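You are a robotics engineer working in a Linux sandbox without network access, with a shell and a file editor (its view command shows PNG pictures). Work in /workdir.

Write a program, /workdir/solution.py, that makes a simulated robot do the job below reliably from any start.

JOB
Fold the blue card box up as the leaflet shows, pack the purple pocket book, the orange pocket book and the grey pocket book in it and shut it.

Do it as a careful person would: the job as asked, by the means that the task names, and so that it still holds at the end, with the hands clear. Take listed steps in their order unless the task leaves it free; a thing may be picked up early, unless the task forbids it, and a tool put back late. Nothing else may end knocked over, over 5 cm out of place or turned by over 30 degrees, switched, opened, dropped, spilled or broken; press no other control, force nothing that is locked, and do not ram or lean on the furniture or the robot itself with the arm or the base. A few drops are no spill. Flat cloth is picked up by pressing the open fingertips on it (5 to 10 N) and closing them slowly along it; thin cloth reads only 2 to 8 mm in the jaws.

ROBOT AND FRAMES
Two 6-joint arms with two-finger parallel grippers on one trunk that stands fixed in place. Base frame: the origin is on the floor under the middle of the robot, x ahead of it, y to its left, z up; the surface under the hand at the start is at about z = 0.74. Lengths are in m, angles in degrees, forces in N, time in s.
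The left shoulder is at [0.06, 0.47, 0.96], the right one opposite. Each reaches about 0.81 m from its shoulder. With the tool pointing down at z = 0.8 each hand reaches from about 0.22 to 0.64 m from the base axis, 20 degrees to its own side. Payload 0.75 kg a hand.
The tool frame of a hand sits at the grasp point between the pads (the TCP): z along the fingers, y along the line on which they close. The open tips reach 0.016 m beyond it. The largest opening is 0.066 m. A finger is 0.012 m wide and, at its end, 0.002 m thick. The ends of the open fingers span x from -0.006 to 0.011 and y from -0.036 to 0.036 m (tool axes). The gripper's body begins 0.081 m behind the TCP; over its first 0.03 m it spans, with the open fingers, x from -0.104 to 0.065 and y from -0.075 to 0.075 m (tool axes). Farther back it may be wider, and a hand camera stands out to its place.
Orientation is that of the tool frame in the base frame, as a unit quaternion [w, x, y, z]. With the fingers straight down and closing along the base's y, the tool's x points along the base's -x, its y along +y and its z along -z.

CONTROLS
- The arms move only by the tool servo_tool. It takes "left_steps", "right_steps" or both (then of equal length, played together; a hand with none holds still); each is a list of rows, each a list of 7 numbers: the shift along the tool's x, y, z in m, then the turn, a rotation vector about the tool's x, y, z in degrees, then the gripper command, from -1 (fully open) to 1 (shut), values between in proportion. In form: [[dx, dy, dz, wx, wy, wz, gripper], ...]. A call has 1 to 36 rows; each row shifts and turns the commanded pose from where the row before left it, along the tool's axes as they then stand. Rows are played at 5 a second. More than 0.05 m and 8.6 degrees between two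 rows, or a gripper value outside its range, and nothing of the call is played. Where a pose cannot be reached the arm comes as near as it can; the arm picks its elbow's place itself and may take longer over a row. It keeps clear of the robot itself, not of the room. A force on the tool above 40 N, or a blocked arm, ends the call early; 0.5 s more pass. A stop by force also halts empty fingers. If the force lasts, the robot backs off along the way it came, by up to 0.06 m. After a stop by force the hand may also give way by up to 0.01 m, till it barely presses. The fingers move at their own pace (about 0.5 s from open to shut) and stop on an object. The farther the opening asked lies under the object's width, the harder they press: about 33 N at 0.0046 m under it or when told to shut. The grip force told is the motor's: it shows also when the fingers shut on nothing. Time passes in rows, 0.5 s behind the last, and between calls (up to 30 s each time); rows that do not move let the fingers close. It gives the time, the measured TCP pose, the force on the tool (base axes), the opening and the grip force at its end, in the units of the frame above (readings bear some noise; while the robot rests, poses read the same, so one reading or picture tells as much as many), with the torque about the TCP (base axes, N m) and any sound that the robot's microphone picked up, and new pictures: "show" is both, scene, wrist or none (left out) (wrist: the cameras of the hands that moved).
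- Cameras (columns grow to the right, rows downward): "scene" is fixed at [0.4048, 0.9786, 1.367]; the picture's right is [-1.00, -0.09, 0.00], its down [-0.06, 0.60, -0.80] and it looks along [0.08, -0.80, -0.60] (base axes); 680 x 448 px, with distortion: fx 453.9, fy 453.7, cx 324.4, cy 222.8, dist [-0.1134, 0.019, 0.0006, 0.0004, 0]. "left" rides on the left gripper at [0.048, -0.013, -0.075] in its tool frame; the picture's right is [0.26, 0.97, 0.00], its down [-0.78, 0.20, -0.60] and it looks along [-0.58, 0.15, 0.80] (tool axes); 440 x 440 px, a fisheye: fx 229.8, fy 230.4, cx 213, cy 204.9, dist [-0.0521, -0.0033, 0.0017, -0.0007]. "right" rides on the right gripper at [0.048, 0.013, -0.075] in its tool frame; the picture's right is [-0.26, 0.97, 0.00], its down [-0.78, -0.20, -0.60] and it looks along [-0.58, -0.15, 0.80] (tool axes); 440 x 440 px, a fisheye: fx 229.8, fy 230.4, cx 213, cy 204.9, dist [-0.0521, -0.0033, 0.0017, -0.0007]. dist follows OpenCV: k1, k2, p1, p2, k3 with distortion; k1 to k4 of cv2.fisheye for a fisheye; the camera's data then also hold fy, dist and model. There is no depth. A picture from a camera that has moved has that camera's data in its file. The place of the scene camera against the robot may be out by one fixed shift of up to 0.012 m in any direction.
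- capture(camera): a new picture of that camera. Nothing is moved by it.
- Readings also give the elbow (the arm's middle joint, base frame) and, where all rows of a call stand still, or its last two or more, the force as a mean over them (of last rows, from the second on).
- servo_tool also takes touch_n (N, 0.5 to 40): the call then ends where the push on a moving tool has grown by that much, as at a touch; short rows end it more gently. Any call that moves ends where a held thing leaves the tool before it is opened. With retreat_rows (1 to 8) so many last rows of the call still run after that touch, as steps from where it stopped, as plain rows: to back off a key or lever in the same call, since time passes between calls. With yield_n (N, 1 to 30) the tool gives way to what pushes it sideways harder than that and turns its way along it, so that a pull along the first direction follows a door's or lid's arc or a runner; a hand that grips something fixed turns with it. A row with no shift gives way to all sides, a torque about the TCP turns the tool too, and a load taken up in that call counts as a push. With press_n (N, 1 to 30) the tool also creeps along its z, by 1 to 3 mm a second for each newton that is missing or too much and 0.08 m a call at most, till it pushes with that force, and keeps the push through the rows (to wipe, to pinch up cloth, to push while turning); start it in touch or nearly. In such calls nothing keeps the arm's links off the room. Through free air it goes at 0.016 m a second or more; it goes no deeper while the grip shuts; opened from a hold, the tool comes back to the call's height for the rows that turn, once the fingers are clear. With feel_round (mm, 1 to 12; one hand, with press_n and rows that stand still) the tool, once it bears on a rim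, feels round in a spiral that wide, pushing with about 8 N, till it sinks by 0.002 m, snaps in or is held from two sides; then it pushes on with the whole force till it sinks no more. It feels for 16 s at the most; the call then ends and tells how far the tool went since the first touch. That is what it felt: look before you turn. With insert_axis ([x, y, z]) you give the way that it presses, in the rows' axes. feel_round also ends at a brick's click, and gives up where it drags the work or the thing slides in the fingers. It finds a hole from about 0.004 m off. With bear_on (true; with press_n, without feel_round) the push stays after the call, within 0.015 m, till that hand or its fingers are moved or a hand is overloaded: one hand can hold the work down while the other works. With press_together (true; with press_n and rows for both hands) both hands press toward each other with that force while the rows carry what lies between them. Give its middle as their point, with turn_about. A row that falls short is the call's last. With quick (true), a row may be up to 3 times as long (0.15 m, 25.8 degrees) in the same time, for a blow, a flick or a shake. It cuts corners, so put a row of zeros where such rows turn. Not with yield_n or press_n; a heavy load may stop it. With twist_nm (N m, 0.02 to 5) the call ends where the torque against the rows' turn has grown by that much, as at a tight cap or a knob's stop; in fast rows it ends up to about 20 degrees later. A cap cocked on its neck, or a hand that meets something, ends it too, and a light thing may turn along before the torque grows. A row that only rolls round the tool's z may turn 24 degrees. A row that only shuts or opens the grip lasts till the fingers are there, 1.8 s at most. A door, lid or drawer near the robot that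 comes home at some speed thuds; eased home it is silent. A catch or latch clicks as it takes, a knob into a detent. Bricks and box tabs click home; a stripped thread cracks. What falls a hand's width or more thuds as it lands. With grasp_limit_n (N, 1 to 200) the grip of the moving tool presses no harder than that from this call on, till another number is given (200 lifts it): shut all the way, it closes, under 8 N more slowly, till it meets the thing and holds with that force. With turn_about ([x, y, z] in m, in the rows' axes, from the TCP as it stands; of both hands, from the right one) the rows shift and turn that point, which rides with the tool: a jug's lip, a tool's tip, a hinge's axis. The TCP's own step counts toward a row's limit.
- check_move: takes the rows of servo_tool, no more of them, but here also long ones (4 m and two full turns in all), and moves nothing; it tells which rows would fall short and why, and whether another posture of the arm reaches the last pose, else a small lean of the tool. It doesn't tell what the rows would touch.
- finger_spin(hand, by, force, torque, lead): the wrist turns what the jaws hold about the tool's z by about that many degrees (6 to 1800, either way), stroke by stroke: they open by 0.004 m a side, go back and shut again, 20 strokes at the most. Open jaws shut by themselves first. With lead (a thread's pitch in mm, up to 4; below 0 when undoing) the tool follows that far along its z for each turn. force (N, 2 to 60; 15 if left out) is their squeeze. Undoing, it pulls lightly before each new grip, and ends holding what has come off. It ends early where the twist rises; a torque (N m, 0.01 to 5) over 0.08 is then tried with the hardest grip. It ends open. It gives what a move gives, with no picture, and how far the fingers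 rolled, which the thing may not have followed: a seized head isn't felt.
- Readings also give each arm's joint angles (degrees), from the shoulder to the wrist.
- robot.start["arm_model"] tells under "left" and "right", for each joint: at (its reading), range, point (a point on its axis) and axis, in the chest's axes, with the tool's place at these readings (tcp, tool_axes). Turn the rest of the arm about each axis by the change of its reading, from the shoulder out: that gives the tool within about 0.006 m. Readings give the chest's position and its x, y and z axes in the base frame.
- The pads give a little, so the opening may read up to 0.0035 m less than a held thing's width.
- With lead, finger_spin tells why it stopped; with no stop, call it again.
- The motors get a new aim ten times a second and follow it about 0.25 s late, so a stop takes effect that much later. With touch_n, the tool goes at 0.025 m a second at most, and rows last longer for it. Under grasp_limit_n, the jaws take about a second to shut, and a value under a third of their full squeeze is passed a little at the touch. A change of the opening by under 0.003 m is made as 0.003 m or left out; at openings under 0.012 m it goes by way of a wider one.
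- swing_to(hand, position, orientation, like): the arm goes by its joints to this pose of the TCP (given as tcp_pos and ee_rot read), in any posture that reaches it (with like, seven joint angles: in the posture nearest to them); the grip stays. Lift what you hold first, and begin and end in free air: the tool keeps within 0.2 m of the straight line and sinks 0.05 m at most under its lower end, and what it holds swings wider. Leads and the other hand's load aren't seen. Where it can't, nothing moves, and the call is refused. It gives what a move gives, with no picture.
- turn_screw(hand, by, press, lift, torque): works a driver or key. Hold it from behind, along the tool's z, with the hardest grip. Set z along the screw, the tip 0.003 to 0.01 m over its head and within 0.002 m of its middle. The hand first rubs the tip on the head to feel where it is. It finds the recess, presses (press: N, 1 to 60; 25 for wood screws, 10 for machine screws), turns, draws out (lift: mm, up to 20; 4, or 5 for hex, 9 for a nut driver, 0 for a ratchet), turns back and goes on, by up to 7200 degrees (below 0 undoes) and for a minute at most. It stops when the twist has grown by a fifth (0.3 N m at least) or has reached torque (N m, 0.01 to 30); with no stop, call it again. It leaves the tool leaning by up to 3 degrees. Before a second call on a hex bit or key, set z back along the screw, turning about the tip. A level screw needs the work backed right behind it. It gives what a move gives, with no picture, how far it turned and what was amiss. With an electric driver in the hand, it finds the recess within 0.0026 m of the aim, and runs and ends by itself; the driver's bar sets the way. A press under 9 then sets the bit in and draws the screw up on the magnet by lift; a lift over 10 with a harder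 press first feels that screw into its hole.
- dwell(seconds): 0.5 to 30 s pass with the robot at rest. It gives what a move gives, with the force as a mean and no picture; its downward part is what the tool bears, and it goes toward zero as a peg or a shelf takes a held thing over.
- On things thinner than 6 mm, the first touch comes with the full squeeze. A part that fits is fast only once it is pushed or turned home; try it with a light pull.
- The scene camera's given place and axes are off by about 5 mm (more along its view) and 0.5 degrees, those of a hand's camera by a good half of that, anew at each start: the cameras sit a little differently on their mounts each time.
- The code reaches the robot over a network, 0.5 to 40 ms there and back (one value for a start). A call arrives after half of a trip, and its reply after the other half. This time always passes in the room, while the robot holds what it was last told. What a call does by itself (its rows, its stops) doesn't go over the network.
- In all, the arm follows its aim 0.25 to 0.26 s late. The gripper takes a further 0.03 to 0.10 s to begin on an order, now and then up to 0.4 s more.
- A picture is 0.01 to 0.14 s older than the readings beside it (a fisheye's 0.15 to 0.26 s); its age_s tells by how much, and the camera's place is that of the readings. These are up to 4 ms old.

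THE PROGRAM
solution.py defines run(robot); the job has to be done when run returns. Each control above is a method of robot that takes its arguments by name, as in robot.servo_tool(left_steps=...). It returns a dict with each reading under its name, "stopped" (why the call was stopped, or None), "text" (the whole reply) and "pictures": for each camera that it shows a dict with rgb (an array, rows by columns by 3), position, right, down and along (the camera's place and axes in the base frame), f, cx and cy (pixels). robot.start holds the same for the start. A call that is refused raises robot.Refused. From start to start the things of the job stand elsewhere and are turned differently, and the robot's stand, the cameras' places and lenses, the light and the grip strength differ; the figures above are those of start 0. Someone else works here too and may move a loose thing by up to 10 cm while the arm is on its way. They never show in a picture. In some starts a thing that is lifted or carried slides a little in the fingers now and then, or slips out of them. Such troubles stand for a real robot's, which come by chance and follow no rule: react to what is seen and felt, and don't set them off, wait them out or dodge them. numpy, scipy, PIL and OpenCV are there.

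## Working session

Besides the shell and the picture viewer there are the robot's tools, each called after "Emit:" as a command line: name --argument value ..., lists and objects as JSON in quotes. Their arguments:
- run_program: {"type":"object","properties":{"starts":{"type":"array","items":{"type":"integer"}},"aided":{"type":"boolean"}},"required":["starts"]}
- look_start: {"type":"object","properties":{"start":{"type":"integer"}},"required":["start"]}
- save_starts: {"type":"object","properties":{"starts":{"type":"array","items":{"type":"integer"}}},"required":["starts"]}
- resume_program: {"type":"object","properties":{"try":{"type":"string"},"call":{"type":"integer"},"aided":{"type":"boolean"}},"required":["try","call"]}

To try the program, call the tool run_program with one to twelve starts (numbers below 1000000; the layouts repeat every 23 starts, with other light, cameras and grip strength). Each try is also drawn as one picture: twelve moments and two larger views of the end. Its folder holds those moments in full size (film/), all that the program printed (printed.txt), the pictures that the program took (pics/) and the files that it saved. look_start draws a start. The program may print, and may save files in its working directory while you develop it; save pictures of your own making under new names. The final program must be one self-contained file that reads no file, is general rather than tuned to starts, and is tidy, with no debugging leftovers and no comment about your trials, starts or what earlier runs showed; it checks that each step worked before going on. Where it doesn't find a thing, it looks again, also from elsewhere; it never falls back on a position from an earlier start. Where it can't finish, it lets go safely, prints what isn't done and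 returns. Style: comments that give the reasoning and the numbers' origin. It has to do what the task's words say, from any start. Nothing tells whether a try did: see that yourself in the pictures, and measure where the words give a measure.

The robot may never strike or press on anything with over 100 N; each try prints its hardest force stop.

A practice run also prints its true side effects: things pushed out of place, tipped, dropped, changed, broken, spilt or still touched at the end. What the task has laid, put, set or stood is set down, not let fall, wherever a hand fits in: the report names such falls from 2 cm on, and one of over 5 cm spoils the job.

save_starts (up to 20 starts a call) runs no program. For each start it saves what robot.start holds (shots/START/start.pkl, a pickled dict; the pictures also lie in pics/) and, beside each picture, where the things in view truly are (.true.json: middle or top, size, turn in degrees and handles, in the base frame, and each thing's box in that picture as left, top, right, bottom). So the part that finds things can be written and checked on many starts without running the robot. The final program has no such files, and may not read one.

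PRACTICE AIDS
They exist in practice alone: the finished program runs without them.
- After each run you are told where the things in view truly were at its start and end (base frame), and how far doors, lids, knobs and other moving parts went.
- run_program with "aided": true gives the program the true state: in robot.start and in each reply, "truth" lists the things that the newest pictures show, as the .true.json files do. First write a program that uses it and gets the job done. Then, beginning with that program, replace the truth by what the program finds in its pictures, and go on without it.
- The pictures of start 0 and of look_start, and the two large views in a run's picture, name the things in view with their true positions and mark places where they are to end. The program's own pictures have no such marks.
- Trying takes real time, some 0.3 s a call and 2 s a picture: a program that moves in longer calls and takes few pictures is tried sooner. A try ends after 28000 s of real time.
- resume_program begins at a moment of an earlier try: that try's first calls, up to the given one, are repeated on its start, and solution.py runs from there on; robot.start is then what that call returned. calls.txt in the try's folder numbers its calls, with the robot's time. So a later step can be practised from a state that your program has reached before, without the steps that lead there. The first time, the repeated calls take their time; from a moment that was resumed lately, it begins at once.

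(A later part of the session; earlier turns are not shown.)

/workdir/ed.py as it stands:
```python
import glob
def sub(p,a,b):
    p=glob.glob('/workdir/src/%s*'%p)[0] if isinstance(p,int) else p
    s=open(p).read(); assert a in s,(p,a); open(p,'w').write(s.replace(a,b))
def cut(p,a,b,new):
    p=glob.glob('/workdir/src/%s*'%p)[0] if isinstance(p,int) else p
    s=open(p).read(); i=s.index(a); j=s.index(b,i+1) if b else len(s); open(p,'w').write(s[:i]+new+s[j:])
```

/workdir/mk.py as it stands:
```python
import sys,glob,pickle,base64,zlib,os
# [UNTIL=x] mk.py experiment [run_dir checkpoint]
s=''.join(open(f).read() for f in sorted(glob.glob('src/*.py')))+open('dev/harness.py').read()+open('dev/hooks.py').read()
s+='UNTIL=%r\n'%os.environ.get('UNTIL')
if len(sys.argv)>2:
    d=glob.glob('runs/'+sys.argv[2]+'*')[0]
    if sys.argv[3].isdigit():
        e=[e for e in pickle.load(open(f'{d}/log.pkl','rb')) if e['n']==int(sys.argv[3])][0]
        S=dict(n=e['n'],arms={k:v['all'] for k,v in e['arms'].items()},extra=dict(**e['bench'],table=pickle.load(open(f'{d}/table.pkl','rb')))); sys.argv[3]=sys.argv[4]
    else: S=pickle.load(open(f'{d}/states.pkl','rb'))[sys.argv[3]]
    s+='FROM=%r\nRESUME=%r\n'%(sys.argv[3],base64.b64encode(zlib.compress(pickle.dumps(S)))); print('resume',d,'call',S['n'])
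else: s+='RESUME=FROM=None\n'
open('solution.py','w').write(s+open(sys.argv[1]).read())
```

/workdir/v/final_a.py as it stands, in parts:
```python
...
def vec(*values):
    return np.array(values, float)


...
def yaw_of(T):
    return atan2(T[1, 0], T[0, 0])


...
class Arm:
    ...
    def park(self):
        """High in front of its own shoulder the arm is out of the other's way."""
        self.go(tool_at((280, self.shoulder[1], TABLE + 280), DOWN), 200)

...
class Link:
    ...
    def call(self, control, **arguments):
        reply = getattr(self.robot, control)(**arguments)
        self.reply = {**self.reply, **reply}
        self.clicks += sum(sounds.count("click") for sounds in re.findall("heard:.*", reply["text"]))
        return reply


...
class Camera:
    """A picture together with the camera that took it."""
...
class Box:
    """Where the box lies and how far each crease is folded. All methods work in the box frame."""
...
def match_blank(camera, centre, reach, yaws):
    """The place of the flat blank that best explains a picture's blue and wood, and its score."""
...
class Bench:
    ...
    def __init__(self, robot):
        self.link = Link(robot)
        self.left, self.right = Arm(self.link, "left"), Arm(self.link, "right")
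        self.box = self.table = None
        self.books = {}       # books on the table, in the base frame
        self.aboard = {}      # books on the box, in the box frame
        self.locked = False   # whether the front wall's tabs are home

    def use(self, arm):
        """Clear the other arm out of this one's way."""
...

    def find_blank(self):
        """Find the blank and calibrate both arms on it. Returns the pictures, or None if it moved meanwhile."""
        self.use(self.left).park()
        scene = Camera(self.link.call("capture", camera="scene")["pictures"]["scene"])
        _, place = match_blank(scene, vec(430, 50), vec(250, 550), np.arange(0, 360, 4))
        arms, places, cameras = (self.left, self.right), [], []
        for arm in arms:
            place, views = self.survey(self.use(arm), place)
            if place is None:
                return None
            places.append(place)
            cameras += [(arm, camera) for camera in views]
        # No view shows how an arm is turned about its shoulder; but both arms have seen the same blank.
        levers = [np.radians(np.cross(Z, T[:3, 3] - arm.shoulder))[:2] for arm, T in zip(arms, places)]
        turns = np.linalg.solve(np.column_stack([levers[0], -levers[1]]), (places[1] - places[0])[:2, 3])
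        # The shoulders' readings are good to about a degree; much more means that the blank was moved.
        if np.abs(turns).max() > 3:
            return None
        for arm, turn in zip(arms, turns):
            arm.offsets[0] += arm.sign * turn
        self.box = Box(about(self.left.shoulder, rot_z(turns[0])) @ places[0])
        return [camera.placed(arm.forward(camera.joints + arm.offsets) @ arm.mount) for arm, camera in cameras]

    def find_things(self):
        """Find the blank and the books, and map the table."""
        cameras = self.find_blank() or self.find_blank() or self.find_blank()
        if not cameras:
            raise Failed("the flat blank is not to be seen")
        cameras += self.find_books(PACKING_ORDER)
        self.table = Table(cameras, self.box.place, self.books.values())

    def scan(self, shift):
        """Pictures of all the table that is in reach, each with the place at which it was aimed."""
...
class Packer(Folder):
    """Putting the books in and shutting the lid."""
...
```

Emit:
run_program --starts '[70,71,73,74,75,76,77,78,79,81]'

```text
start 70: the program ran to its end; ended at 1874 s after 1108 calls; force stops 0; side effects: none; picture: runs/094_start70/film.png
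truly, at the start (base frame, m): blue card box middle [0.404, 0.332, 0.741], turned -99.0 degrees; purple pocket book middle [0.639, 0.091, 0.748], turned -102.0 degrees; blue card box inside top [0.406, 0.332, 0.743], turned -99.0 degrees; orange pocket book middle [0.553, -0.004, 0.748], turned 118.0 degrees; grey pocket book middle [0.328, -0.136, 0.748], turned 23.0 degrees; blue card box front wall middle [0.317, 0.346, 0.741], turned to -0.0 degrees (shut 90.0, open 0.0); blue card box wall top middle [0.29, 0.351, 0.741], turned to -0.0 degrees (shut 90.0, open 0.0); letter i block middle [0.315, -0.02, 0.752], turned -81.0 degrees; blue card box inner wall middle [0.263, 0.355, 0.741], turned to -0.0 degrees (shut 90.0, open 0.0); blue card box right front ear middle [0.295, 0.218, 0.741], turned to -0.0 degrees (shut 90.0, open 0.0); blue card box right side middle [0.383, 0.203, 0.741], turned to 0.0 degrees (shut 90.0, open 0.0); blue card box back wall middle [0.491, 0.318, 0.741], turned to -0.0 degrees (shut 90.0, open 0.0); blue card box left front ear middle [0.336, 0.475, 0.741], turned to -0.0 degrees (shut 90.0, open 0.0); blue card box left side middle [0.425, 0.461, 0.741], turned to 0.0 degrees (shut 90.0, open 0.0); blue card box right back ear middle [0.47, 0.19, 0.741], turned to 0.0 degrees (shut 90.0, open 0.0); blue card box left back ear middle [0.511, 0.447, 0.741], turned to 0.0 degrees (shut 90.0, open 0.0)
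truly, at the end (base frame, m): blue card box inside top [0.341, 0.242, 0.743], turned -80.0 degrees; blue card box left lid wing middle [0.326, 0.344, 0.771], turned to 89.5 degrees (shut 90.0, open 0.0); blue card box left side middle [0.321, 0.347, 0.766], turned to 91.0 degrees (shut 90.0, open 0.0); blue card box lid middle [0.347, 0.243, 0.789], turned to 93.3 degrees (shut 90.0, open 0.0); blue card box wall top middle [0.28, 0.231, 0.789], turned to 93.2 degrees (shut 90.0, open 0.0); blue card box lid flap middle [0.288, 0.233, 0.768], turned to 86.1 degrees (shut 90.0, open 0.0); blue card box inner wall middle [0.283, 0.232, 0.766], turned to 86.1 degrees (shut 90.0, open 0.0); blue card box front wall middle [0.276, 0.231, 0.766], turned to 89.4 degrees (shut 90.0, open 0.0); blue card box back wall middle [0.404, 0.254, 0.766], turned to 87.4 degrees (shut 90.0, open 0.0); blue card box right lid wing middle [0.362, 0.143, 0.771], turned to 92.7 degrees (shut 90.0, open 0.0); blue card box right side middle [0.358, 0.138, 0.766], turned to 90.6 degrees (shut 90.0, open 0.0)
truly, parts that move: blue card box front wall turns from 90 (shut) to 0 (open) degrees: -0 at the start, -0.1 to 90.5 on the way, 89.4 at the end; blue card box wall top turns from 90 (shut) to 0 (open) degrees: -0 at the start, -0 to 140.6 on the way, 93.2 at the end; blue card box inner wall turns from 90 (shut) to 0 (open) degrees: -0 at the start, -1.1 to 109.9 on the way, 86.1 at the end; blue card box right front ear turns from 90 (shut) to 0 (open) degrees: -0 at the start, -70.1 to 150.1 on the way, 89.6 at the end; blue card box right side turns from 90 (shut) to 0 (open) degrees: 0 at the start, 0 to 158.2 on the way, 90.6 at the end; blue card box back wall turns from 90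 (shut) to 0 (open) degrees: -0 at the start, -0.6 to 90.5 on the way, 87.4 at the end; blue card box left front ear turns from 90 (shut) to 0 (open) degrees: -0 at the start, -69.8 to 149.5 on the way, 89.6 at the end; blue card box left side turns from 90 (shut) to 0 (open) degrees: 0 at the start, 0 to 158.1 on the way, 91 at the end

start 71: the program ran to its end; ended at 1797 s after 1054 calls; force stops 0; side effects: none; picture: runs/094_start71/film.png
truly, at the start (base frame, m): blue card box middle [0.442, 0.254, 0.741], turned -82.0 degrees; purple pocket book middle [0.52, 0.003, 0.748], turned 72.0 degrees; blue card box inside top [0.443, 0.254, 0.743], turned -82.0 degrees; orange pocket book middle [0.408, -0.166, 0.748], turned 148.0 degrees; grey pocket book middle [0.356, 0.0, 0.748], turned -76.0 degrees; blue card box left side middle [0.424, 0.384, 0.741], turned to 0.0 degrees (shut 90.0, open 0.0); blue card box left back ear middle [0.51, 0.396, 0.741], turned to 0.0 degrees (shut 90.0, open 0.0); blue card box left front ear middle [0.335, 0.371, 0.741], turned to -0.0 degrees (shut 90.0, open 0.0); blue card box back wall middle [0.529, 0.267, 0.741], turned to -0.0 degrees (shut 90.0, open 0.0); blue card box front wall middle [0.354, 0.242, 0.741], turned to -0.0 degrees (shut 90.0, open 0.0); letter i block middle [0.285, -0.087, 0.752], turned -82.0 degrees; blue card box wall top middle [0.327, 0.238, 0.741], turned to -0.0 degrees (shut 90.0, open 0.0); blue card box left lid wing middle [0.597, 0.397, 0.741], turned to 0.0 degrees (shut 90.0, open 0.0); blue card box inner wall middle [0.301, 0.234, 0.741], turned to -0.0 degrees (shut 90.0, open 0.0); blue card box lid middle [0.611, 0.278, 0.741], turned to -0.0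 degrees (shut 90.0, open 0.0); blue card box right front ear middle [0.371, 0.113, 0.741], turned to -0.0 degrees (shut 90.0, open 0.0)
truly, at the end (base frame, m): blue card box inside top [0.334, 0.23, 0.743], turned -77.0 degrees; blue card box left lid wing middle [0.313, 0.33, 0.771], turned to 89.1 degrees (shut 90.0, open 0.0); blue card box left side middle [0.308, 0.333, 0.766], turned to 90.1 degrees (shut 90.0, open 0.0); blue card box lid middle [0.34, 0.232, 0.789], turned to 93.5 degrees (shut 90.0, open 0.0); blue card box wall top middle [0.273, 0.216, 0.789], turned to 92.8 degrees (shut 90.0, open 0.0); blue card box lid flap middle [0.281, 0.218, 0.768], turned to 86.2 degrees (shut 90.0, open 0.0); blue card box back wall middle [0.396, 0.245, 0.766], turned to 87.4 degrees (shut 90.0, open 0.0); blue card box inner wall middle [0.277, 0.217, 0.766], turned to 86.4 degrees (shut 90.0, open 0.0); blue card box front wall middle [0.27, 0.215, 0.766], turned to 89.4 degrees (shut 90.0, open 0.0); iron type frame middle [0.582, -0.39, 0.75], turned -91.0 degrees; blue card box right lid wing middle [0.361, 0.131, 0.771], turned to 88.6 degrees (shut 90.0, open 0.0); letter r block middle [0.523, -0.239, 0.752], turned -90.0 degrees; blue card box right side middle [0.357, 0.127, 0.766], turned to 90.5 degrees (shut 90.0, open 0.0)
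truly, parts that move: blue card box left side turns from 90 (shut) to 0 (open) degrees: 0 at the start, -0.1 to 157.9 on the way, 90.1 at the end; blue card box left back ear turns from 90 (shut) to 0 (open) degrees: 0 at the start, -68.9 to 150.5 on the way, 89.4 at the end; blue card box left front ear turns from 90 (shut) to 0 (open) degrees: -0 at the start, -68.9 to 150.4 on the way, 89.6 at the end; blue card box back wall turns from 90 (shut) to 0 (open) degrees: -0 at the start, -0.6 to 90.5 on the way, 87.4 at the end; blue card box front wall turns from 90 (shut) to 0 (open) degrees: -0 at the start, -0.1 to 90.5 on the way, 89.4 at the end; blue card box wall top turns from 90 (shut) to 0 (open) degrees: -0 at the start, -0 to 137.1 on the way, 92.8 at the end; blue card box left lid wing turns from 90 (shut) to 0 (open) degrees: 0 at the start, 0 to 155.2 on the way, 89.1 at the end; blue card box inner wall turns from 90 (shut) to 0 (open) degrees: -0 at the start, -1.1 to 108.9 on the way, 86.4 at the end

start 73: the program ran to its end; ended at 1905 s after 1134 calls; force stops 0; side effects: none; picture: runs/094_start73/film.png
truly, at the start (base frame, m): blue card box middle [0.367, 0.157, 0.741], turned -74.0 degrees; purple pocket book middle [0.413, -0.101, 0.748], turned 72.0 degrees; blue card box inside top [0.369, 0.157, 0.743], turned -74.0 degrees; orange pocket book middle [0.335, -0.221, 0.748], turned 152.0 degrees; grey pocket book middle [0.337, -0.456, 0.748], turned 105.0 degrees; blue card box front wall middle [0.283, 0.132, 0.741], turned to -0.0 degrees (shut 90.0, open 0.0); blue card box right side middle [0.404, 0.031, 0.741], turned to 0.0 degrees (shut 90.0, open 0.0); blue card box right front ear middle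 [0.318, 0.006, 0.741], turned to -0.0 degrees (shut 90.0, open 0.0); blue card box wall top middle [0.256, 0.124, 0.741], turned to -0.0 degrees (shut 90.0, open 0.0); blue card box inner wall middle [0.231, 0.117, 0.741], turned to -0.0 degrees (shut 90.0, open 0.0); blue card box back wall middle [0.452, 0.182, 0.741], turned to -0.0 degrees (shut 90.0, open 0.0); blue card box right back ear middle [0.488, 0.056, 0.741], turned to 0.0 degrees (shut 90.0, open 0.0); letter i block middle [0.245, -0.217, 0.752], turned -88.0 degrees; blue card box left front ear middle [0.244, 0.257, 0.741], turned to -0.0 degrees (shut 90.0, open 0.0); blue card box left side middle [0.33, 0.282, 0.741], turned to 0.0 degrees (shut 90.0, open 0.0); blue card box lid middle [0.532, 0.205, 0.741], turned to -0.0 degrees (shut 90.0, open 0.0)
truly, at the end (base frame, m): blue card box inside top [0.338, 0.233, 0.743], turned -77.0 degrees; blue card box left lid wing middle [0.317, 0.334, 0.771], turned to 89.3 degrees (shut 90.0, open 0.0); blue card box left side middle [0.312, 0.336, 0.766], turned to 91.5 degrees (shut 90.0, open 0.0); blue card box lid middle [0.344, 0.235, 0.788], turned to 93.6 degrees (shut 90.0, open 0.0); letter r block middle [0.466, -0.393, 0.752], turned -95.0 degrees; blue card box wall top middle [0.277, 0.219, 0.789], turned to 94.9 degrees (shut 90.0, open 0.0); blue card box lid flap middle [0.285, 0.221, 0.768], turned to 86.0 degrees (shut 90.0, open 0.0); blue card box inner wall middle [0.281, 0.22, 0.765], turned to 84.3 degrees (shut 90.0, open 0.0); blue card box front wall middle [0.274, 0.218, 0.766], turned to 89.4 degrees (shut 90.0, open 0.0); blue card box back wall middle [0.4, 0.248, 0.766], turned to 87.4 degrees (shut 90.0, open 0.0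); iron type frame middle [0.509, -0.549, 0.75], turned -97.0 degrees; letter i block middle [0.245, -0.217, 0.752], turned -88.0 degrees; star block middle [0.536, -0.401, 0.752], turned -94.0 degrees; blue card box right side middle [0.362, 0.129, 0.766], turned to 89.8 degrees (shut 90.0, open 0.0); letter i block middle [0.605, -0.409, 0.752], turned -95.0 degrees
truly, parts that move: blue card box front wall turns from 90 (shut) to 0 (open) degrees: -0 at the start, -0.1 to 90 on the way, 89.4 at the end; blue card box right side turns from 90 (shut) to 0 (open) degrees: 0 at the start, 0 to 158.5 on the way, 89.8 at the end; blue card box right front ear turns from 90 (shut) to 0 (open) degrees: -0 at the start, -70.5 to 150 on the way, 89.6 at the end; blue card box wall top turns from 90 (shut) to 0 (open) degrees: -0 at the start, -0 to 136.9 on the way, 94.9 at the end; blue card box inner wall turns from 90 (shut) to 0 (open) degrees: -0 at the start, -1.2 to 109.4 on the way, 84.3 at the end; blue card box back wall turns from 90 (shut) to 0 (open) degrees: -0 at the start, -0.6 to 90.5 on the way, 87.4 at the end; blue card box right back ear turns from 90 (shut) to 0 (open) degrees: 0 at the start, -70.5 to 149.8 on the way, 89.4 at the end; blue card box left front ear turns from 90 (shut) to 0 (open) degrees: -0 at the start, -69.5 to 150 on the way, 89.6 at the end

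start 74: the program ran to its end; ended at 2206 s after 1344 calls; force stops 0; side effects: none; picture: runs/094_start74/film.png
truly, at the start (base frame, m): blue card box middle [0.381, 0.413, 0.741], turned -109.0 degrees; purple pocket book middle [0.481, 0.163, 0.748], turned -104.0 degrees; blue card box inside top [0.383, 0.413, 0.743], turned -109.0 degrees; orange pocket book middle [0.403, 0.042, 0.748], turned 153.0 degrees; grey pocket book middle [0.42, -0.129, 0.748], turned 119.0 degrees; letter i block middle [0.304, -0.028, 0.752], turned -76.0 degrees; blue card box back wall middle [0.464, 0.385, 0.741], turned to -0.0 degrees (shut 90.0, open 0.0); blue card box right side middle [0.338, 0.29, 0.741], turned to 0.0 degrees (shut 90.0, open 0.0); blue card box right back ear middle [0.421, 0.262, 0.741], turned to 0.0 degrees (shut 90.0, open 0.0); blue card box front wall middle [0.298, 0.442, 0.741], turned to -0.0 degrees (shut 90.0, open 0.0); blue card box right front ear middle [0.253, 0.319, 0.741], turned to -0.0 degrees (shut 90.0, open 0.0); blue card box lid middle [0.543, 0.358, 0.741], turned to -0.0 degrees (shut 90.0, open 0.0); blue card box wall top middle [0.272, 0.451, 0.741], turned to -0.0 degrees (shut 90.0, open 0.0); blue card box right lid wing middle [0.507, 0.244, 0.741], turned to 0.0 degrees (shut 90.0, open 0.0); blue card box inner wall middle [0.246, 0.46, 0.741], turned to -0.0 degrees (shut 90.0, open 0.0); blue card box left side middle [0.424, 0.537, 0.741], turned to 0.0 degrees (shut 90.0, open 0.0)
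truly, at the end (base frame, m): blue card box inside top [0.339, 0.238, 0.743], turned -82.0 degrees; blue card box left lid wing middle [0.328, 0.34, 0.77], turned to 89.8 degrees (shut 90.0, open 0.0); blue card box left side middle [0.323, 0.343, 0.766], turned to 90.4 degrees (shut 90.0, open 0.0); blue card box wall top middle [0.277, 0.23, 0.789], turned to 94.8 degrees (shut 90.0, open 0.0); blue card box lid middle [0.345, 0.239, 0.788], turned to 94.1 degrees (shut 90.0, open 0.0); blue card box lid flap middle [0.285, 0.231, 0.767], turned to 85.6 degrees (shut 90.0, open 0.0); blue card box inner wall middle [0.281, 0.23, 0.765], turned to 84.3 degrees (shut 90.0, open 0.0); blue card box front wall middle [0.274, 0.229, 0.766], turned to 89.4 degrees (shut 90.0, open 0.0); blue card box back wall middle [0.402, 0.247, 0.766], turned to 87.5 degrees (shut 90.0, open 0.0); blue card box right side middle [0.352, 0.133, 0.766], turned to 91.4 degrees (shut 90.0, open 0.0)
truly, parts that move: blue card box back wall turns from 90 (shut) to 0 (open) degrees: -0 at the start, -0.7 to 90.5 on the way, 87.5 at the end; blue card box right side turns from 90 (shut) to 0 (open) degrees: 0 at the start, 0 to 157.1 on the way, 91.4 at the end; blue card box right back ear turns from 90 (shut) to 0 (open) degrees: 0 at the start, -66 to 150.4 on the way, 89.5 at the end; blue card box front wall turns from 90 (shut) to 0 (open) degrees: -0 at the start, -0.1 to 90.2 on the way, 89.4 at the end; blue card box right front ear turns from 90 (shut) to 0 (open) degrees: -0 at the start, -66 to 150.4 on the way, 89.6 at the end; blue card box lid turns from 90 (shut) to 0 (open) degrees: -0 at the start, -0.1 to 94.1 on the way, 94.1 at the end; blue card box wall top turns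 from 90 (shut) to 0 (open) degrees: -0 at the start, -0 to 137.5 on the way, 94.8 at the end; blue card box right lid wing turns from 90 (shut) to 0 (open) degrees: 0 at the start, 0 to 163.4 on the way, 95.8 at the end

start 75: the program ran to its end; ended at 1799 s after 1055 calls; force stops 0; side effects: none; picture: runs/094_start75/film.png
truly, at the start (base frame, m): blue card box middle [0.373, 0.402, 0.741], turned -73.0 degrees; purple pocket book middle [0.421, 0.092, 0.748], turned -57.0 degrees; blue card box inside top [0.375, 0.402, 0.743], turned -73.0 degrees; orange pocket book middle [0.274, 0.116, 0.748], turned 25.0 degrees; grey pocket book middle [0.387, -0.136, 0.748], turned 162.0 degrees; letter i block middle [0.277, -0.029, 0.752], turned -76.0 degrees; blue card box right front ear middle [0.326, 0.25, 0.741], turned to -0.0 degrees (shut 90.0, open 0.0); blue card box left side middle [0.335, 0.527, 0.741], turned to 0.0 degrees (shut 90.0, open 0.0); blue card box left front ear middle [0.249, 0.5, 0.741], turned to -0.0 degrees (shut 90.0, open 0.0); blue card box left back ear middle [0.419, 0.552, 0.741], turned to 0.0 degrees (shut 90.0, open 0.0); blue card box front wall middle [0.289, 0.376, 0.741], turned to -0.0 degrees (shut 90.0, open 0.0); blue card box right side middle [0.412, 0.277, 0.741], turned to 0.0 degrees (shut 90.0, open 0.0); blue card box back wall middle [0.458, 0.428, 0.741], turned to -0.0 degrees (shut 90.0, open 0.0); blue card box wall top middle [0.263, 0.368, 0.741], turned to -0.0 degrees (shut 90.0, open 0.0); blue card box inner wall middle [0.237, 0.36, 0.741], turned to -0.0 degrees (shut 90.0, open 0.0); blue card box left lid wing middle [0.505, 0.567, 0.741], turned to 0.0 degrees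 (shut 90.0, open 0.0)
truly, at the end (base frame, m): blue card box middle [0.34, 0.216, 0.741], turned -72.0 degrees; blue card box inside top [0.341, 0.217, 0.743], turned -72.0 degrees; blue card box left lid wing middle [0.312, 0.314, 0.771], turned to 91.9 degrees (shut 90.0, open 0.0); blue card box left side middle [0.307, 0.317, 0.766], turned to 90.9 degrees (shut 90.0, open 0.0); blue card box lid middle [0.346, 0.218, 0.789], turned to 93.1 degrees (shut 90.0, open 0.0); blue card box wall top middle [0.282, 0.197, 0.789], turned to 94.8 degrees (shut 90.0, open 0.0); blue card box back wall middle [0.402, 0.236, 0.766], turned to 87.4 degrees (shut 90.0, open 0.0); blue card box lid flap middle [0.29, 0.2, 0.769], turned to 86.5 degrees (shut 90.0, open 0.0); blue card box inner wall middle [0.285, 0.198, 0.765], turned to 84.4 degrees (shut 90.0, open 0.0); blue card box front wall middle [0.279, 0.196, 0.766], turned to 89.4 degrees (shut 90.0, open 0.0)
truly, parts that move: blue card box right front ear turns from 90 (shut) to 0 (open) degrees: -0 at the start, -71.3 to 152.2 on the way, 89.6 at the end; blue card box left side turns from 90 (shut) to 0 (open) degrees: 0 at the start, 0 to 153.8 on the way, 90.9 at the end; blue card box left front ear turns from 90 (shut) to 0 (open) degrees: -0 at the start, -55.6 to 152.4 on the way, 89.6 at the end; blue card box left back ear turns from 90 (shut) to 0 (open) degrees: 0 at the start, -55.6 to 151.2 on the way, 89.5 at the end; blue card box front wall turns from 90 (shut) to 0 (open) degrees: -0 at the start, -0.1 to 90.3 on the way, 89.4 at the end; blue card box right side turns from 90 (shut) to 0 (open) degrees: 0 at the start, 0 to 158.7 on the way, 90.7 at the end; blue card box back wall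 turns from 90 (shut) to 0 (open) degrees: -0 at the start, -1 to 90.5 on the way, 87.4 at the end; blue card box wall top turns from 90 (shut) to 0 (open) degrees: -0 at the start, -0 to 137.1 on the way, 94.8 at the end

start 76: the program ran to its end; ended at 1878 s after 1100 calls; force stops 0; side effects: none; picture: runs/094_start76/film.png
truly, at the start (base frame, m): blue card box middle [0.369, 0.185, 0.741], turned -92.0 degrees; purple pocket book middle [0.474, -0.189, 0.748], turned 77.0 degrees; blue card box inside top [0.37, 0.185, 0.743], turned -92.0 degrees; orange pocket book middle [0.512, -0.097, 0.748], turned -109.0 degrees; grey pocket book middle [0.293, -0.083, 0.748], turned -123.0 degrees; letter i block middle [0.269, -0.209, 0.752], turned -84.0 degrees; blue card box right side middle [0.365, 0.055, 0.741], turned to 0.0 degrees (shut 90.0, open 0.0); blue card box back wall middle [0.457, 0.182, 0.741], turned to -0.0 degrees (shut 90.0, open 0.0); blue card box right front ear middle [0.275, 0.058, 0.741], turned to -0.0 degrees (shut 90.0, open 0.0); blue card box left side middle [0.373, 0.316, 0.741], turned to 0.0 degrees (shut 90.0, open 0.0); blue card box left back ear middle [0.461, 0.313, 0.741], turned to 0.0 degrees (shut 90.0, open 0.0); blue card box front wall middle [0.28, 0.188, 0.741], turned to -0.0 degrees (shut 90.0, open 0.0); blue card box right back ear middle [0.452, 0.052, 0.741], turned to 0.0 degrees (shut 90.0, open 0.0); blue card box left front ear middle [0.283, 0.319, 0.741], turned to -0.0 degrees (shut 90.0, open 0.0); blue card box wall top middle [0.253, 0.189, 0.741], turned to -0.0 degrees (shut 90.0, open 0.0); blue card box lid middle [0.54, 0.18, 0.741], turned to -0.0 degrees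 (shut 90.0, open 0.0)
truly, at the end (base frame, m): blue card box middle [0.345, 0.218, 0.741], turned -75.0 degrees; blue card box inside top [0.346, 0.218, 0.743], turned -75.0 degrees; blue card box left lid wing middle [0.323, 0.318, 0.769], turned to 88.1 degrees (shut 90.0, open 0.0); blue card box left side middle [0.317, 0.321, 0.766], turned to 90.4 degrees (shut 90.0, open 0.0); blue card box lid middle [0.352, 0.22, 0.787], turned to 95.3 degrees (shut 90.0, open 0.0); blue card box wall top middle [0.286, 0.202, 0.789], turned to 94.5 degrees (shut 90.0, open 0.0); letter r block middle [0.502, -0.369, 0.752], turned -91.0 degrees; blue card box back wall middle [0.408, 0.235, 0.766], turned to 87.5 degrees (shut 90.0, open 0.0); blue card box inner wall middle [0.289, 0.203, 0.765], turned to 84.9 degrees (shut 90.0, open 0.0); blue card box lid flap middle [0.294, 0.204, 0.764], turned to 84.1 degrees (shut 90.0, open 0.0); blue card box front wall middle [0.283, 0.201, 0.766], turned to 89.4 degrees (shut 90.0, open 0.0); letter i block middle [0.269, -0.209, 0.752], turned -84.0 degrees; iron type frame middle [0.556, -0.521, 0.75], turned -93.0 degrees; star block middle [0.572, -0.372, 0.752], turned -90.0 degrees; blue card box right lid wing middle [0.377, 0.121, 0.769], turned to 89.3 degrees (shut 90.0, open 0.0)
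truly, parts that move: blue card box right side turns from 90 (shut) to 0 (open) degrees: 0 at the start, 0 to 159.2 on the way, 90.3 at the end; blue card box back wall turns from 90 (shut) to 0 (open) degrees: -0 at the start, -0.7 to 90.5 on the way, 87.5 at the end; blue card box right front ear turns from 90 (shut) to 0 (open) degrees: -0 at the start, -73 to 151.7 on the way, 89.6 at the end; blue card box left side turns from 90 (shut) to 0 (open) degrees: 0 at the start, 0 to 154.4 on the way, 90.4 at the end; blue card box left back ear turns from 90 (shut) to 0 (open) degrees: 0 at the start, -57.3 to 150 on the way, 89.4 at the end; blue card box front wall turns from 90 (shut) to 0 (open) degrees: -0 at the start, -0.1 to 90.5 on the way, 89.4 at the end; blue card box right back ear turns from 90 (shut) to 0 (open) degrees: 0 at the start, -73 to 151.8 on the way, 89.4 at the end; blue card box left front ear turns from 90 (shut) to 0 (open) degrees: -0 at the start, -57.3 to 149.8 on the way, 89.6 at the end

start 77: the program ran to its end; ended at 1883 s after 1070 calls; force stops 0; side effects: none; picture: runs/094_start77/film.png
truly, at the start (base frame, m): blue card box middle [0.47, 0.047, 0.741], turned 66.0 degrees; purple pocket book middle [0.59, -0.184, 0.748], turned 111.0 degrees; blue card box inside top [0.469, 0.047, 0.743], turned 66.0 degrees; orange pocket book middle [0.402, -0.191, 0.748], turned 105.0 degrees; grey pocket book middle [0.325, -0.317, 0.748], turned 49.0 degrees; blue card box lid middle [0.314, 0.117, 0.741], turned to -0.0 degrees (shut 90.0, open 0.0); letter i block middle [0.28, -0.232, 0.752], turned -81.0 degrees; blue card box back wall middle [0.39, 0.083, 0.741], turned to -0.0 degrees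 (shut 90.0, open 0.0); blue card box lid flap middle [0.242, 0.149, 0.741], turned to 0.0 degrees (shut 90.0, open 0.0); blue card box left lid wing middle [0.262, 0.009, 0.741], turned to 0.0 degrees (shut 90.0, open 0.0); blue card box right lid wing middle [0.36, 0.227, 0.741], turned to 0.0 degrees (shut 90.0, open 0.0); blue card box left back ear middle [0.337, -0.036, 0.741], turned to 0.0 degrees (shut 90.0, open 0.0); blue card box right back ear middle [0.443, 0.202, 0.741], turned to 0.0 degrees (shut 90.0, open 0.0); blue card box left side middle [0.417, -0.073, 0.741], turned to 0.0 degrees (shut 90.0, open 0.0); blue card box left front ear middle [0.499, -0.109, 0.741], turned to -0.0 degrees (shut 90.0, open 0.0); blue card box right side middle [0.524, 0.166, 0.741], turned to 0.0 degrees (shut 90.0, open 0.0)
truly, at the end (base frame, m): blue card box inside top [0.313, 0.048, 0.743], turned -60.0 degrees; letter i block middle [0.28, -0.232, 0.752], turned -81.0 degrees; letter r block middle [0.52, -0.383, 0.752], turned -89.0 degrees; iron type frame middle [0.579, -0.533, 0.75], turned -90.0 degrees; blue card box left lid wing middle [0.264, 0.138, 0.771], turned to 89.9 degrees (shut 90.0, open 0.0); blue card box left side middle [0.258, 0.139, 0.766], turned to 90.3 degrees (shut 90.0, open 0.0); star block middle [0.59, -0.383, 0.752], turned -88.0 degrees
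truly, parts that move: blue card box lid turns from 90 (shut) to 0 (open) degrees: -0 at the start, -0.1 to 92.9 on the way, 92.9 at the end; blue card box back wall turns from 90 (shut) to 0 (open) degrees: -0 at the start, -0.7 to 90.5 on the way, 87.4 at the end; blue card box lid flap turns from 90 (shut) to 0 (open) degrees: 0 at the start, 0 to 105.1 on the way, 86.7 at the end; blue card box left lid wing turns from 90 (shut) to 0 (open) degrees: 0 at the start, 0 to 157.5 on the way, 89.9 at the end; blue card box right lid wing turns from 90 (shut) to 0 (open) degrees: 0 at the start, 0 to 156.5 on the way, 88 at the end; blue card box left back ear turns from 90 (shut) to 0 (open) degrees: 0 at the start, -71.9 to 152.2 on the way, 89.4 at the end; blue card box right back ear turns from 90 (shut) to 0 (open) degrees: 0 at the start, -63.5 to 150 on the way, 89.4 at the end; blue card box left side turns from 90 (shut) to 0 (open) degrees: 0 at the start, 0 to 159 on the way, 90.3 at the end

start 78: the program ran to its end; ended at 1761 s after 1037 calls; force stops 0; side effects: none; picture: runs/094_start78/film.png
truly, at the start (base frame, m): blue card box middle [0.41, 0.228, 0.741], turned -70.0 degrees; purple pocket book middle [0.328, -0.074, 0.748], turned -123.0 degrees; blue card box inside top [0.412, 0.229, 0.743], turned -70.0 degrees; orange pocket book middle [0.619, -0.175, 0.748], turned -118.0 degrees; grey pocket book middle [0.451, -0.253, 0.748], turned -32.0 degrees; blue card box front wall middle [0.327, 0.198, 0.741], turned to -0.0 degrees (shut 90.0, open 0.0); blue card box wall top middle [0.302, 0.189, 0.741], turned to -0.0 degrees (shut 90.0, open 0.0); letter i block middle [0.293, -0.22, 0.752], turned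 -76.0 degrees; blue card box inner wall middle [0.276, 0.179, 0.741], turned to -0.0 degrees (shut 90.0, open 0.0); blue card box right front ear middle [0.37, 0.075, 0.741], turned to -0.0 degrees (shut 90.0, open 0.0); blue card box right side middle [0.455, 0.105, 0.741], turned to 0.0 degrees (shut 90.0, open 0.0); blue card box back wall middle [0.493, 0.258, 0.741], turned to -0.0 degrees (shut 90.0, open 0.0); blue card box left front ear middle [0.281, 0.32, 0.741], turned to -0.0 degrees (shut 90.0, open 0.0); blue card box left side middle [0.366, 0.351, 0.741], turned to 0.0 degrees (shut 90.0, open 0.0); blue card box right back ear middle [0.537, 0.135, 0.741], turned to 0.0 degrees (shut 90.0, open 0.0); blue card box left back ear middle [0.448, 0.381, 0.741], turned to 0.0 degrees (shut 90.0, open 0.0)
truly, at the end (base frame, m): blue card box inside top [0.338, 0.221, 0.743], turned -73.0 degrees; blue card box left lid wing middle [0.311, 0.319, 0.771], turned to 88.8 degrees (shut 90.0, open 0.0); blue card box left side middle [0.305, 0.322, 0.766], turned to 90.3 degrees (shut 90.0, open 0.0); blue card box lid middle [0.343, 0.222, 0.789], turned to 93.5 degrees (shut 90.0, open 0.0); blue card box wall top middle [0.278, 0.202, 0.789], turned to 94.9 degrees (shut 90.0, open 0.0); blue card box back wall middle [0.398, 0.239, 0.766], turned to 87.4 degrees (shut 90.0, open 0.0); letter i block middle [0.293, -0.22, 0.752], turned -76.0 degrees; blue card box lid flap middle [0.286, 0.205, 0.768], turned to 86.1 degrees (shut 90.0, open 0.0); blue card box inner wall middle [0.281, 0.204, 0.765], turned to 84.3 degrees (shut 90.0, open 0.0); blue card box front wall middle [0.274, 0.202, 0.766], turned to 89.4 degrees (shut 90.0, open 0.0);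 letter r block middle [0.546, -0.347, 0.752], turned -84.0 degrees; iron type frame middle [0.62, -0.491, 0.75], turned -85.0 degrees
truly, parts that move: blue card box front wall turns from 90 (shut) to 0 (open) degrees: -0 at the start, -0.1 to 90.6 on the way, 89.4 at the end; blue card box wall top turns from 90 (shut) to 0 (open) degrees: -0 at the start, -0 to 142.2 on the way, 94.9 at the end; blue card box inner wall turns from 90 (shut) to 0 (open) degrees: -0 at the start, -1.1 to 109.1 on the way, 84.3 at the end; blue card box right front ear turns from 90 (shut) to 0 (open) degrees: -0 at the start, -46.8 to 151.3 on the way, 89.6 at the end; blue card box right side turns from 90 (shut) to 0 (open) degrees: 0 at the start, 0 to 153.5 on the way, 90 at the end; blue card box back wall turns from 90 (shut) to 0 (open) degrees: -0 at the start, -0.6 to 90.5 on the way, 87.4 at the end; blue card box left front ear turns from 90 (shut) to 0 (open) degrees: -0 at the start, -61.9 to 150.9 on the way, 89.6 at the end; blue card box left side turns from 90 (shut) to 0 (open) degrees: 0 at the start, 0 to 155.8 on the way, 90.3 at the end

start 79: the program ran to its end; ended at 1923 s after 1120 calls; force stops 0; side effects: none; picture: runs/094_start79/film.png
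truly, at the start (base frame, m): blue card box middle [0.531, 0.305, 0.741], turned 73.0 degrees; purple pocket book middle [0.433, -0.047, 0.748], turned 16.0 degrees; blue card box inside top [0.529, 0.306, 0.743], turned 73.0 degrees; orange pocket book middle [0.427, -0.205, 0.748], turned 86.0 degrees; grey pocket book middle [0.473, 0.087, 0.748], turned 65.0 degrees; blue card box back wall middle [0.446, 0.331, 0.741], turned to -0.0 degrees (shut 90.0, open 0.0); blue card box lid middle [0.367, 0.356, 0.741], turned to -0.0 degrees (shut 90.0, open 0.0); blue card box right back ear middle [0.485, 0.456, 0.741], turned to 0.0 degrees (shut 90.0, open 0.0); blue card box left back ear middle [0.408, 0.207, 0.741], turned to 0.0 degrees (shut 90.0, open 0.0); blue card box right lid wing middle [0.4, 0.471, 0.741], turned to 0.0 degrees (shut 90.0, open 0.0); blue card box left lid wing middle [0.329, 0.242, 0.741], turned to 0.0 degrees (shut 90.0, open 0.0); blue card box lid flap middle [0.292, 0.379, 0.741], turned to 0.0 degrees (shut 90.0, open 0.0); blue card box right side middle [0.569, 0.43, 0.741], turned to 0.0 degrees (shut 90.0, open 0.0); blue card box left side middle [0.492, 0.181, 0.741], turned to 0.0 degrees (shut 90.0, open 0.0); letter i block middle [0.305, -0.087, 0.752], turned -81.0 degrees; blue card box front wall middle [0.615, 0.279, 0.741], turned to -0.0 degrees (shut 90.0, open 0.0)
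truly, at the end (base frame, m): blue card box inside top [0.347, 0.204, 0.743], turned -76.0 degrees; blue card box left lid wing middle [0.325, 0.303, 0.769], turned to 93.3 degrees (shut 90.0, open 0.0); blue card box left side middle [0.319, 0.307, 0.766], turned to 89.8 degrees (shut 90.0, open 0.0); blue card box lid middle [0.352, 0.206, 0.787], turned to 94.9 degrees (shut 90.0, open 0.0); blue card box wall top middle [0.286, 0.189, 0.789], turned to 94.9 degrees (shut 90.0, open 0.0); blue card box back wall middle [0.408, 0.22, 0.766], turned to 87.5 degrees (shut 90.0, open 0.0); blue card box lid flap middle [0.294, 0.191, 0.765], turned to 84.8 degrees (shut 90.0, open 0.0); blue card box inner wall middle [0.29, 0.19, 0.765], turned to 84.3 degrees (shut 90.0, open 0.0); blue card box front wall middle [0.283, 0.188, 0.766], turned to 89.4 degrees (shut 90.0, open 0.0); iron type frame middle [0.604, -0.388, 0.75], turned -90.0 degrees; letter r block middle [0.545, -0.238, 0.752], turned -89.0 degrees
truly, parts that move: blue card box back wall turns from 90 (shut) to 0 (open) degrees: -0 at the start, -0.7 to 90.5 on the way, 87.5 at the end; blue card box lid turns from 90 (shut) to 0 (open) degrees: -0 at the start, -0 to 94.9 on the way, 94.9 at the end; blue card box right back ear turns from 90 (shut) to 0 (open) degrees: 0 at the start, -68.1 to 151.7 on the way, 89.4 at the end; blue card box left back ear turns from 90 (shut) to 0 (open) degrees: 0 at the start, -69.5 to 150.2 on the way, 89.4 at the end; blue card box right lid wing turns from 90 (shut) to 0 (open) degrees: 0 at the start, 0 to 158.7 on the way, 91.2 at the end; blue card box left lid wing turns from 90 (shut) to 0 (open) degrees: 0 at the start, -0.1 to 161.2 on the way,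 93.3 at the end; blue card box lid flap turns from 90 (shut) to 0 (open) degrees: 0 at the start, 0 to 110.5 on the way, 84.8 at the end; blue card box right side turns from 90 (shut) to 0 (open) degrees: 0 at the start, 0 to 157.7 on the way, 90 at the end

start 81: the program ran to its end; ended at 1847 s after 1086 calls; force stops 0; side effects: none; picture: runs/094_start81/film.png
truly, at the start (base frame, m): blue card box middle [0.349, 0.143, 0.741], turned -82.0 degrees; purple pocket book middle [0.408, -0.211, 0.748], turned 55.0 degrees; blue card box inside top [0.351, 0.144, 0.743], turned -82.0 degrees; orange pocket book middle [0.516, -0.07, 0.748], turned 139.0 degrees; grey pocket book middle [0.327, -0.466, 0.748], turned -54.0 degrees; letter i block middle [0.278, -0.211, 0.752], turned -85.0 degrees; blue card box front wall middle [0.261, 0.131, 0.741], turned to -0.0 degrees (shut 90.0, open 0.0); blue card box right front ear middle [0.278, 0.002, 0.741], turned to -0.0 degrees (shut 90.0, open 0.0); blue card box wall top middle [0.234, 0.128, 0.741], turned to -0.0 degrees (shut 90.0, open 0.0); blue card box inner wall middle [0.208, 0.124, 0.741], turned to -0.0 degrees (shut 90.0, open 0.0); blue card box right side middle [0.367, 0.014, 0.741], turned to 0.0 degrees (shut 90.0, open 0.0); blue card box back wall middle [0.436, 0.155, 0.741], turned to -0.0 degrees (shut 90.0, open 0.0); blue card box right back ear middle [0.453, 0.026, 0.741], turned to 0.0 degrees (shut 90.0, open 0.0); letter r block middle [0.508, -0.375, 0.752], turned -93.0 degrees; blue card box left front ear middle [0.242, 0.261, 0.741], turned to -0.0 degrees (shut 90.0, open 0.0); blue card box left side middle [0.331, 0.273, 0.741], turned to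 0.0 degrees (shut 90.0, open 0.0)
truly, at the end (base frame, m): blue card box inside top [0.34, 0.174, 0.743], turned -72.0 degrees; blue card box left lid wing middle [0.31, 0.272, 0.769], turned to 89.6 degrees (shut 90.0, open 0.0); blue card box left side middle [0.304, 0.275, 0.766], turned to 89.9 degrees (shut 90.0, open 0.0); letter r block middle [0.508, -0.375, 0.752], turned -93.0 degrees; letter i block middle [0.278, -0.211, 0.752], turned -85.0 degrees; blue card box lid middle [0.345, 0.176, 0.787], turned to 94.7 degrees (shut 90.0, open 0.0); blue card box wall top middle [0.28, 0.155, 0.789], turned to 94.1 degrees (shut 90.0, open 0.0); blue card box back wall middle [0.4, 0.194, 0.766], turned to 87.5 degrees (shut 90.0, open 0.0); iron type frame middle [0.558, -0.529, 0.75], turned -94.0 degrees; blue card box lid flap middle [0.288, 0.157, 0.765], turned to 84.6 degrees (shut 90.0, open 0.0); blue card box inner wall middle [0.284, 0.156, 0.765], turned to 85.4 degrees (shut 90.0, open 0.0); blue card box front wall middle [0.277, 0.154, 0.766], turned to 89.4 degrees (shut 90.0, open 0.0); star block middle [0.578, -0.38, 0.752], turned -92.0 degrees
truly, parts that move: blue card box front wall turns from 90 (shut) to 0 (open) degrees: -0 at the start, -0.8 to 90.5 on the way, 89.4 at the end; blue card box right front ear turns from 90 (shut) to 0 (open) degrees: -0 at the start, -70.4 to 152.4 on the way, 89.6 at the end; blue card box wall top turns from 90 (shut) to 0 (open) degrees: -0 at the start, -0 to 136.7 on the way, 94.1 at the end; blue card box inner wall turns from 90 (shut) to 0 (open) degrees: -0 at the start, -1.1 to 110 on the way, 85.4 at the end; blue card box right side turns from 90 (shut) to 0 (open) degrees: 0 at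 the start, 0 to 158.4 on the way, 90.6 at the end; blue card box back wall turns from 90 (shut) to 0 (open) degrees: -0 at the start, -0.7 to 90.5 on the way, 87.5 at the end; blue card box right back ear turns from 90 (shut) to 0 (open) degrees: 0 at the start, -70.4 to 152.7 on the way, 89.5 at the end; blue card box left front ear turns from 90 (shut) to 0 (open) degrees: -0 at the start, -68.1 to 149.4 on the way, 89.6 at the end
```

```bash
cd /workdir && ls runs/094_start70 runs/094_start70/film; ls runs/094_start70/pics | tail -6; tail -2 runs/094_start70/calls.txt | cut -c1-200; for d in runs/094*; do echo $d printed $(wc -c < $d/printed.txt) clicks $(grep -c click $d/calls.txt) thud $(grep -c thud $d/calls.txt) stop $(grep -ci "stop" $d/calls.txt); done
cat > cs.py <<'E'
import glob,cv2,numpy as np,sys
D=sorted(glob.glob('runs/'+sys.argv[1])); ims=[]
for d in D:
    P=sorted(glob.glob(d+'/pics/*_left.png'),key=lambda p:int(p.split('/')[-1].split('_')[0]))
    col=np.vstack([cv2.imread(p)[20:330,40:400] for p in P[-2:]]); cv2.putText(col,d.split('start')[1],(5,25),0,0.9,(255,255,255),2); ims.append(col)
n=(len(ims)+1)//2; ims+=[0*ims[0]]*(2*n-len(ims))
S=np.vstack([np.hstack(ims[:n]),np.hstack(ims[n:])]); cv2.imwrite('v/a.png',cv2.resize(S,None,fx=.8,fy=.8,interpolation=cv2.INTER_AREA))
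E
python3 cs.py '094*'
```

```text
runs/094_start70:
calls.txt
film
film.png
pics
printed.txt
solution.py

runs/094_start70/film:
00_0s.png
01_47s.png
02_99s.png
03_166s.png
04_263s.png
05_407s.png
06_662s.png
07_818s.png
08_1008s.png
09_1246s.png
10_1534s.png
11_1874s.png
944_left.json
944_left.png
971_left.json
971_left.png
993_left.json
993_left.png
1107 1871.9 s servo_tool
1108 1874.0 s servo_tool
runs/094_start70 printed 0 clicks 0 thud 0 stop 0
runs/094_start71 printed 0 clicks 0 thud 0 stop 0
runs/094_start73 printed 0 clicks 0 thud 0 stop 0
runs/094_start74 printed 0 clicks 0 thud 0 stop 0
runs/094_start75 printed 0 clicks 0 thud 0 stop 0
runs/094_start76 printed 0 clicks 0 thud 0 stop 0
runs/094_start77 printed 0 clicks 0 thud 0 stop 0
runs/094_start78 printed 0 clicks 0 thud 0 stop 0
runs/094_start79 printed 0 clicks 0 thud 0 stop 0
runs/094_start81 printed 0 clicks 0 thud 0 stop 0
```

View /workdir/v/a.png

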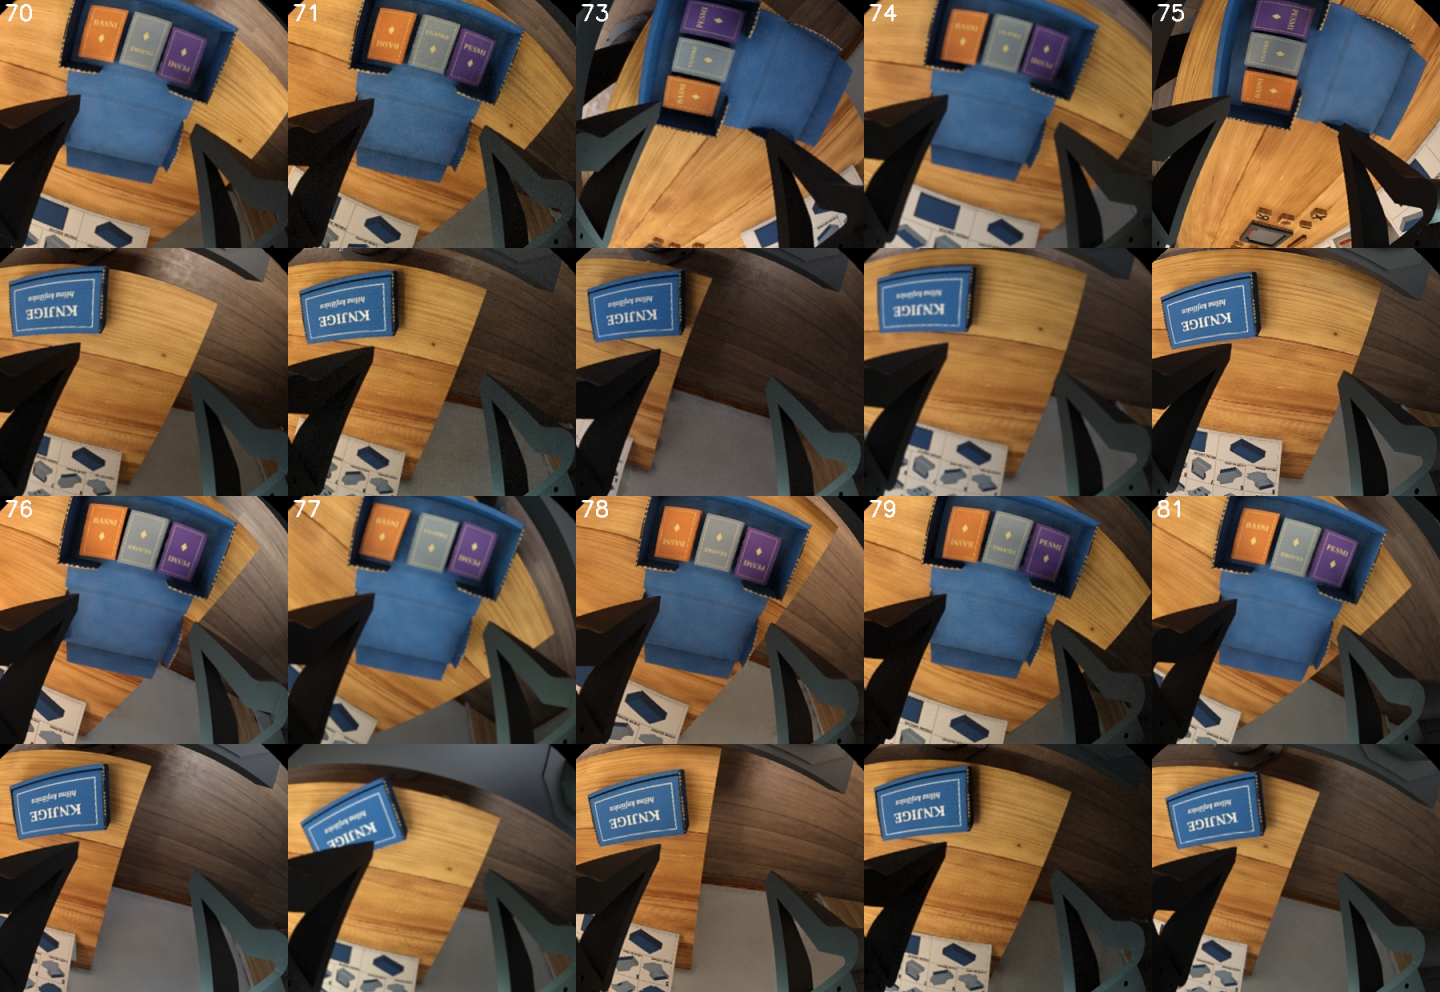

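```bash
cd /workdir && cat > e3.py <<'E'
from ed import *
sub(60,'''        self.box = self.table = None
''','''        self.box = Box(None)  # flat, at a place that is yet to be found
        self.table = None
''')
cut(60,'    def find_blank(self):','        arms, places, cameras =','''    def find_blank(self, by_hand):
        """Seek the blank with the scene camera or the hands' cameras, and calibrate both arms on it.

        Returns the close pictures, or None if it was not there or moved meanwhile."""
        if by_hand:
            overviews = [camera for camera, _ in self.scan((0, 0))]
        else:
            self.use(self.left).park()
            overviews = [Camera(self.link.call("capture", camera="scene")["pictures"]["scene"])]
        matches = [match_blank(camera, vec(430, 50), vec(250, 550), np.arange(0, 360, 4)) for camera in overviews]
        _, place = max(matches, key=lambda match: match[0])
''')
sub(60,'self.find_blank() or self.find_blank() or self.find_blank()','self.find_blank(by_hand=False) or self.find_blank(by_hand=True) or self.find_blank(by_hand=False)')
E
PYTHONPATH=. python3 e3.py; cat > dev/f9.py <<'E'
def main(robot):
    J=Packer(robot); c=J.find_blank(True); print(len(c),J.box.place[:2,3],yaw_of(J.box.place))
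E
grep -n "box" dev/hooks.py | head -5 | cut -c1-200; python3 mk.py dev/f9.py
```

```text
1:def _check_box(self,box,agreement,n):
3:    if 'box' not in T: say('see %.2f %d'%(agreement,n),{SHORT[k]:round(v) for k,v in box.angles.items() if v}); return
4:    t=true_box(self.link,Box(np.eye(4),box.angles)); d=inverse(t.place)@box.place
5:    say('see %.2f %d'%(agreement,n),'err',np.round(d[:2,3],1),'%.1f'%yaw_of(d),' '.join('%s%+.0f'%(SHORT[k].lower(),box.angles[k]-t.angles[k]) for k in SHORT if abs(box.angles[k]-t.angles[k])>1.5),a
9:def _rep(self,tag,C=np.eye(4),arm=None): rep(arm or self.left,self.box.place@C,tag)
```

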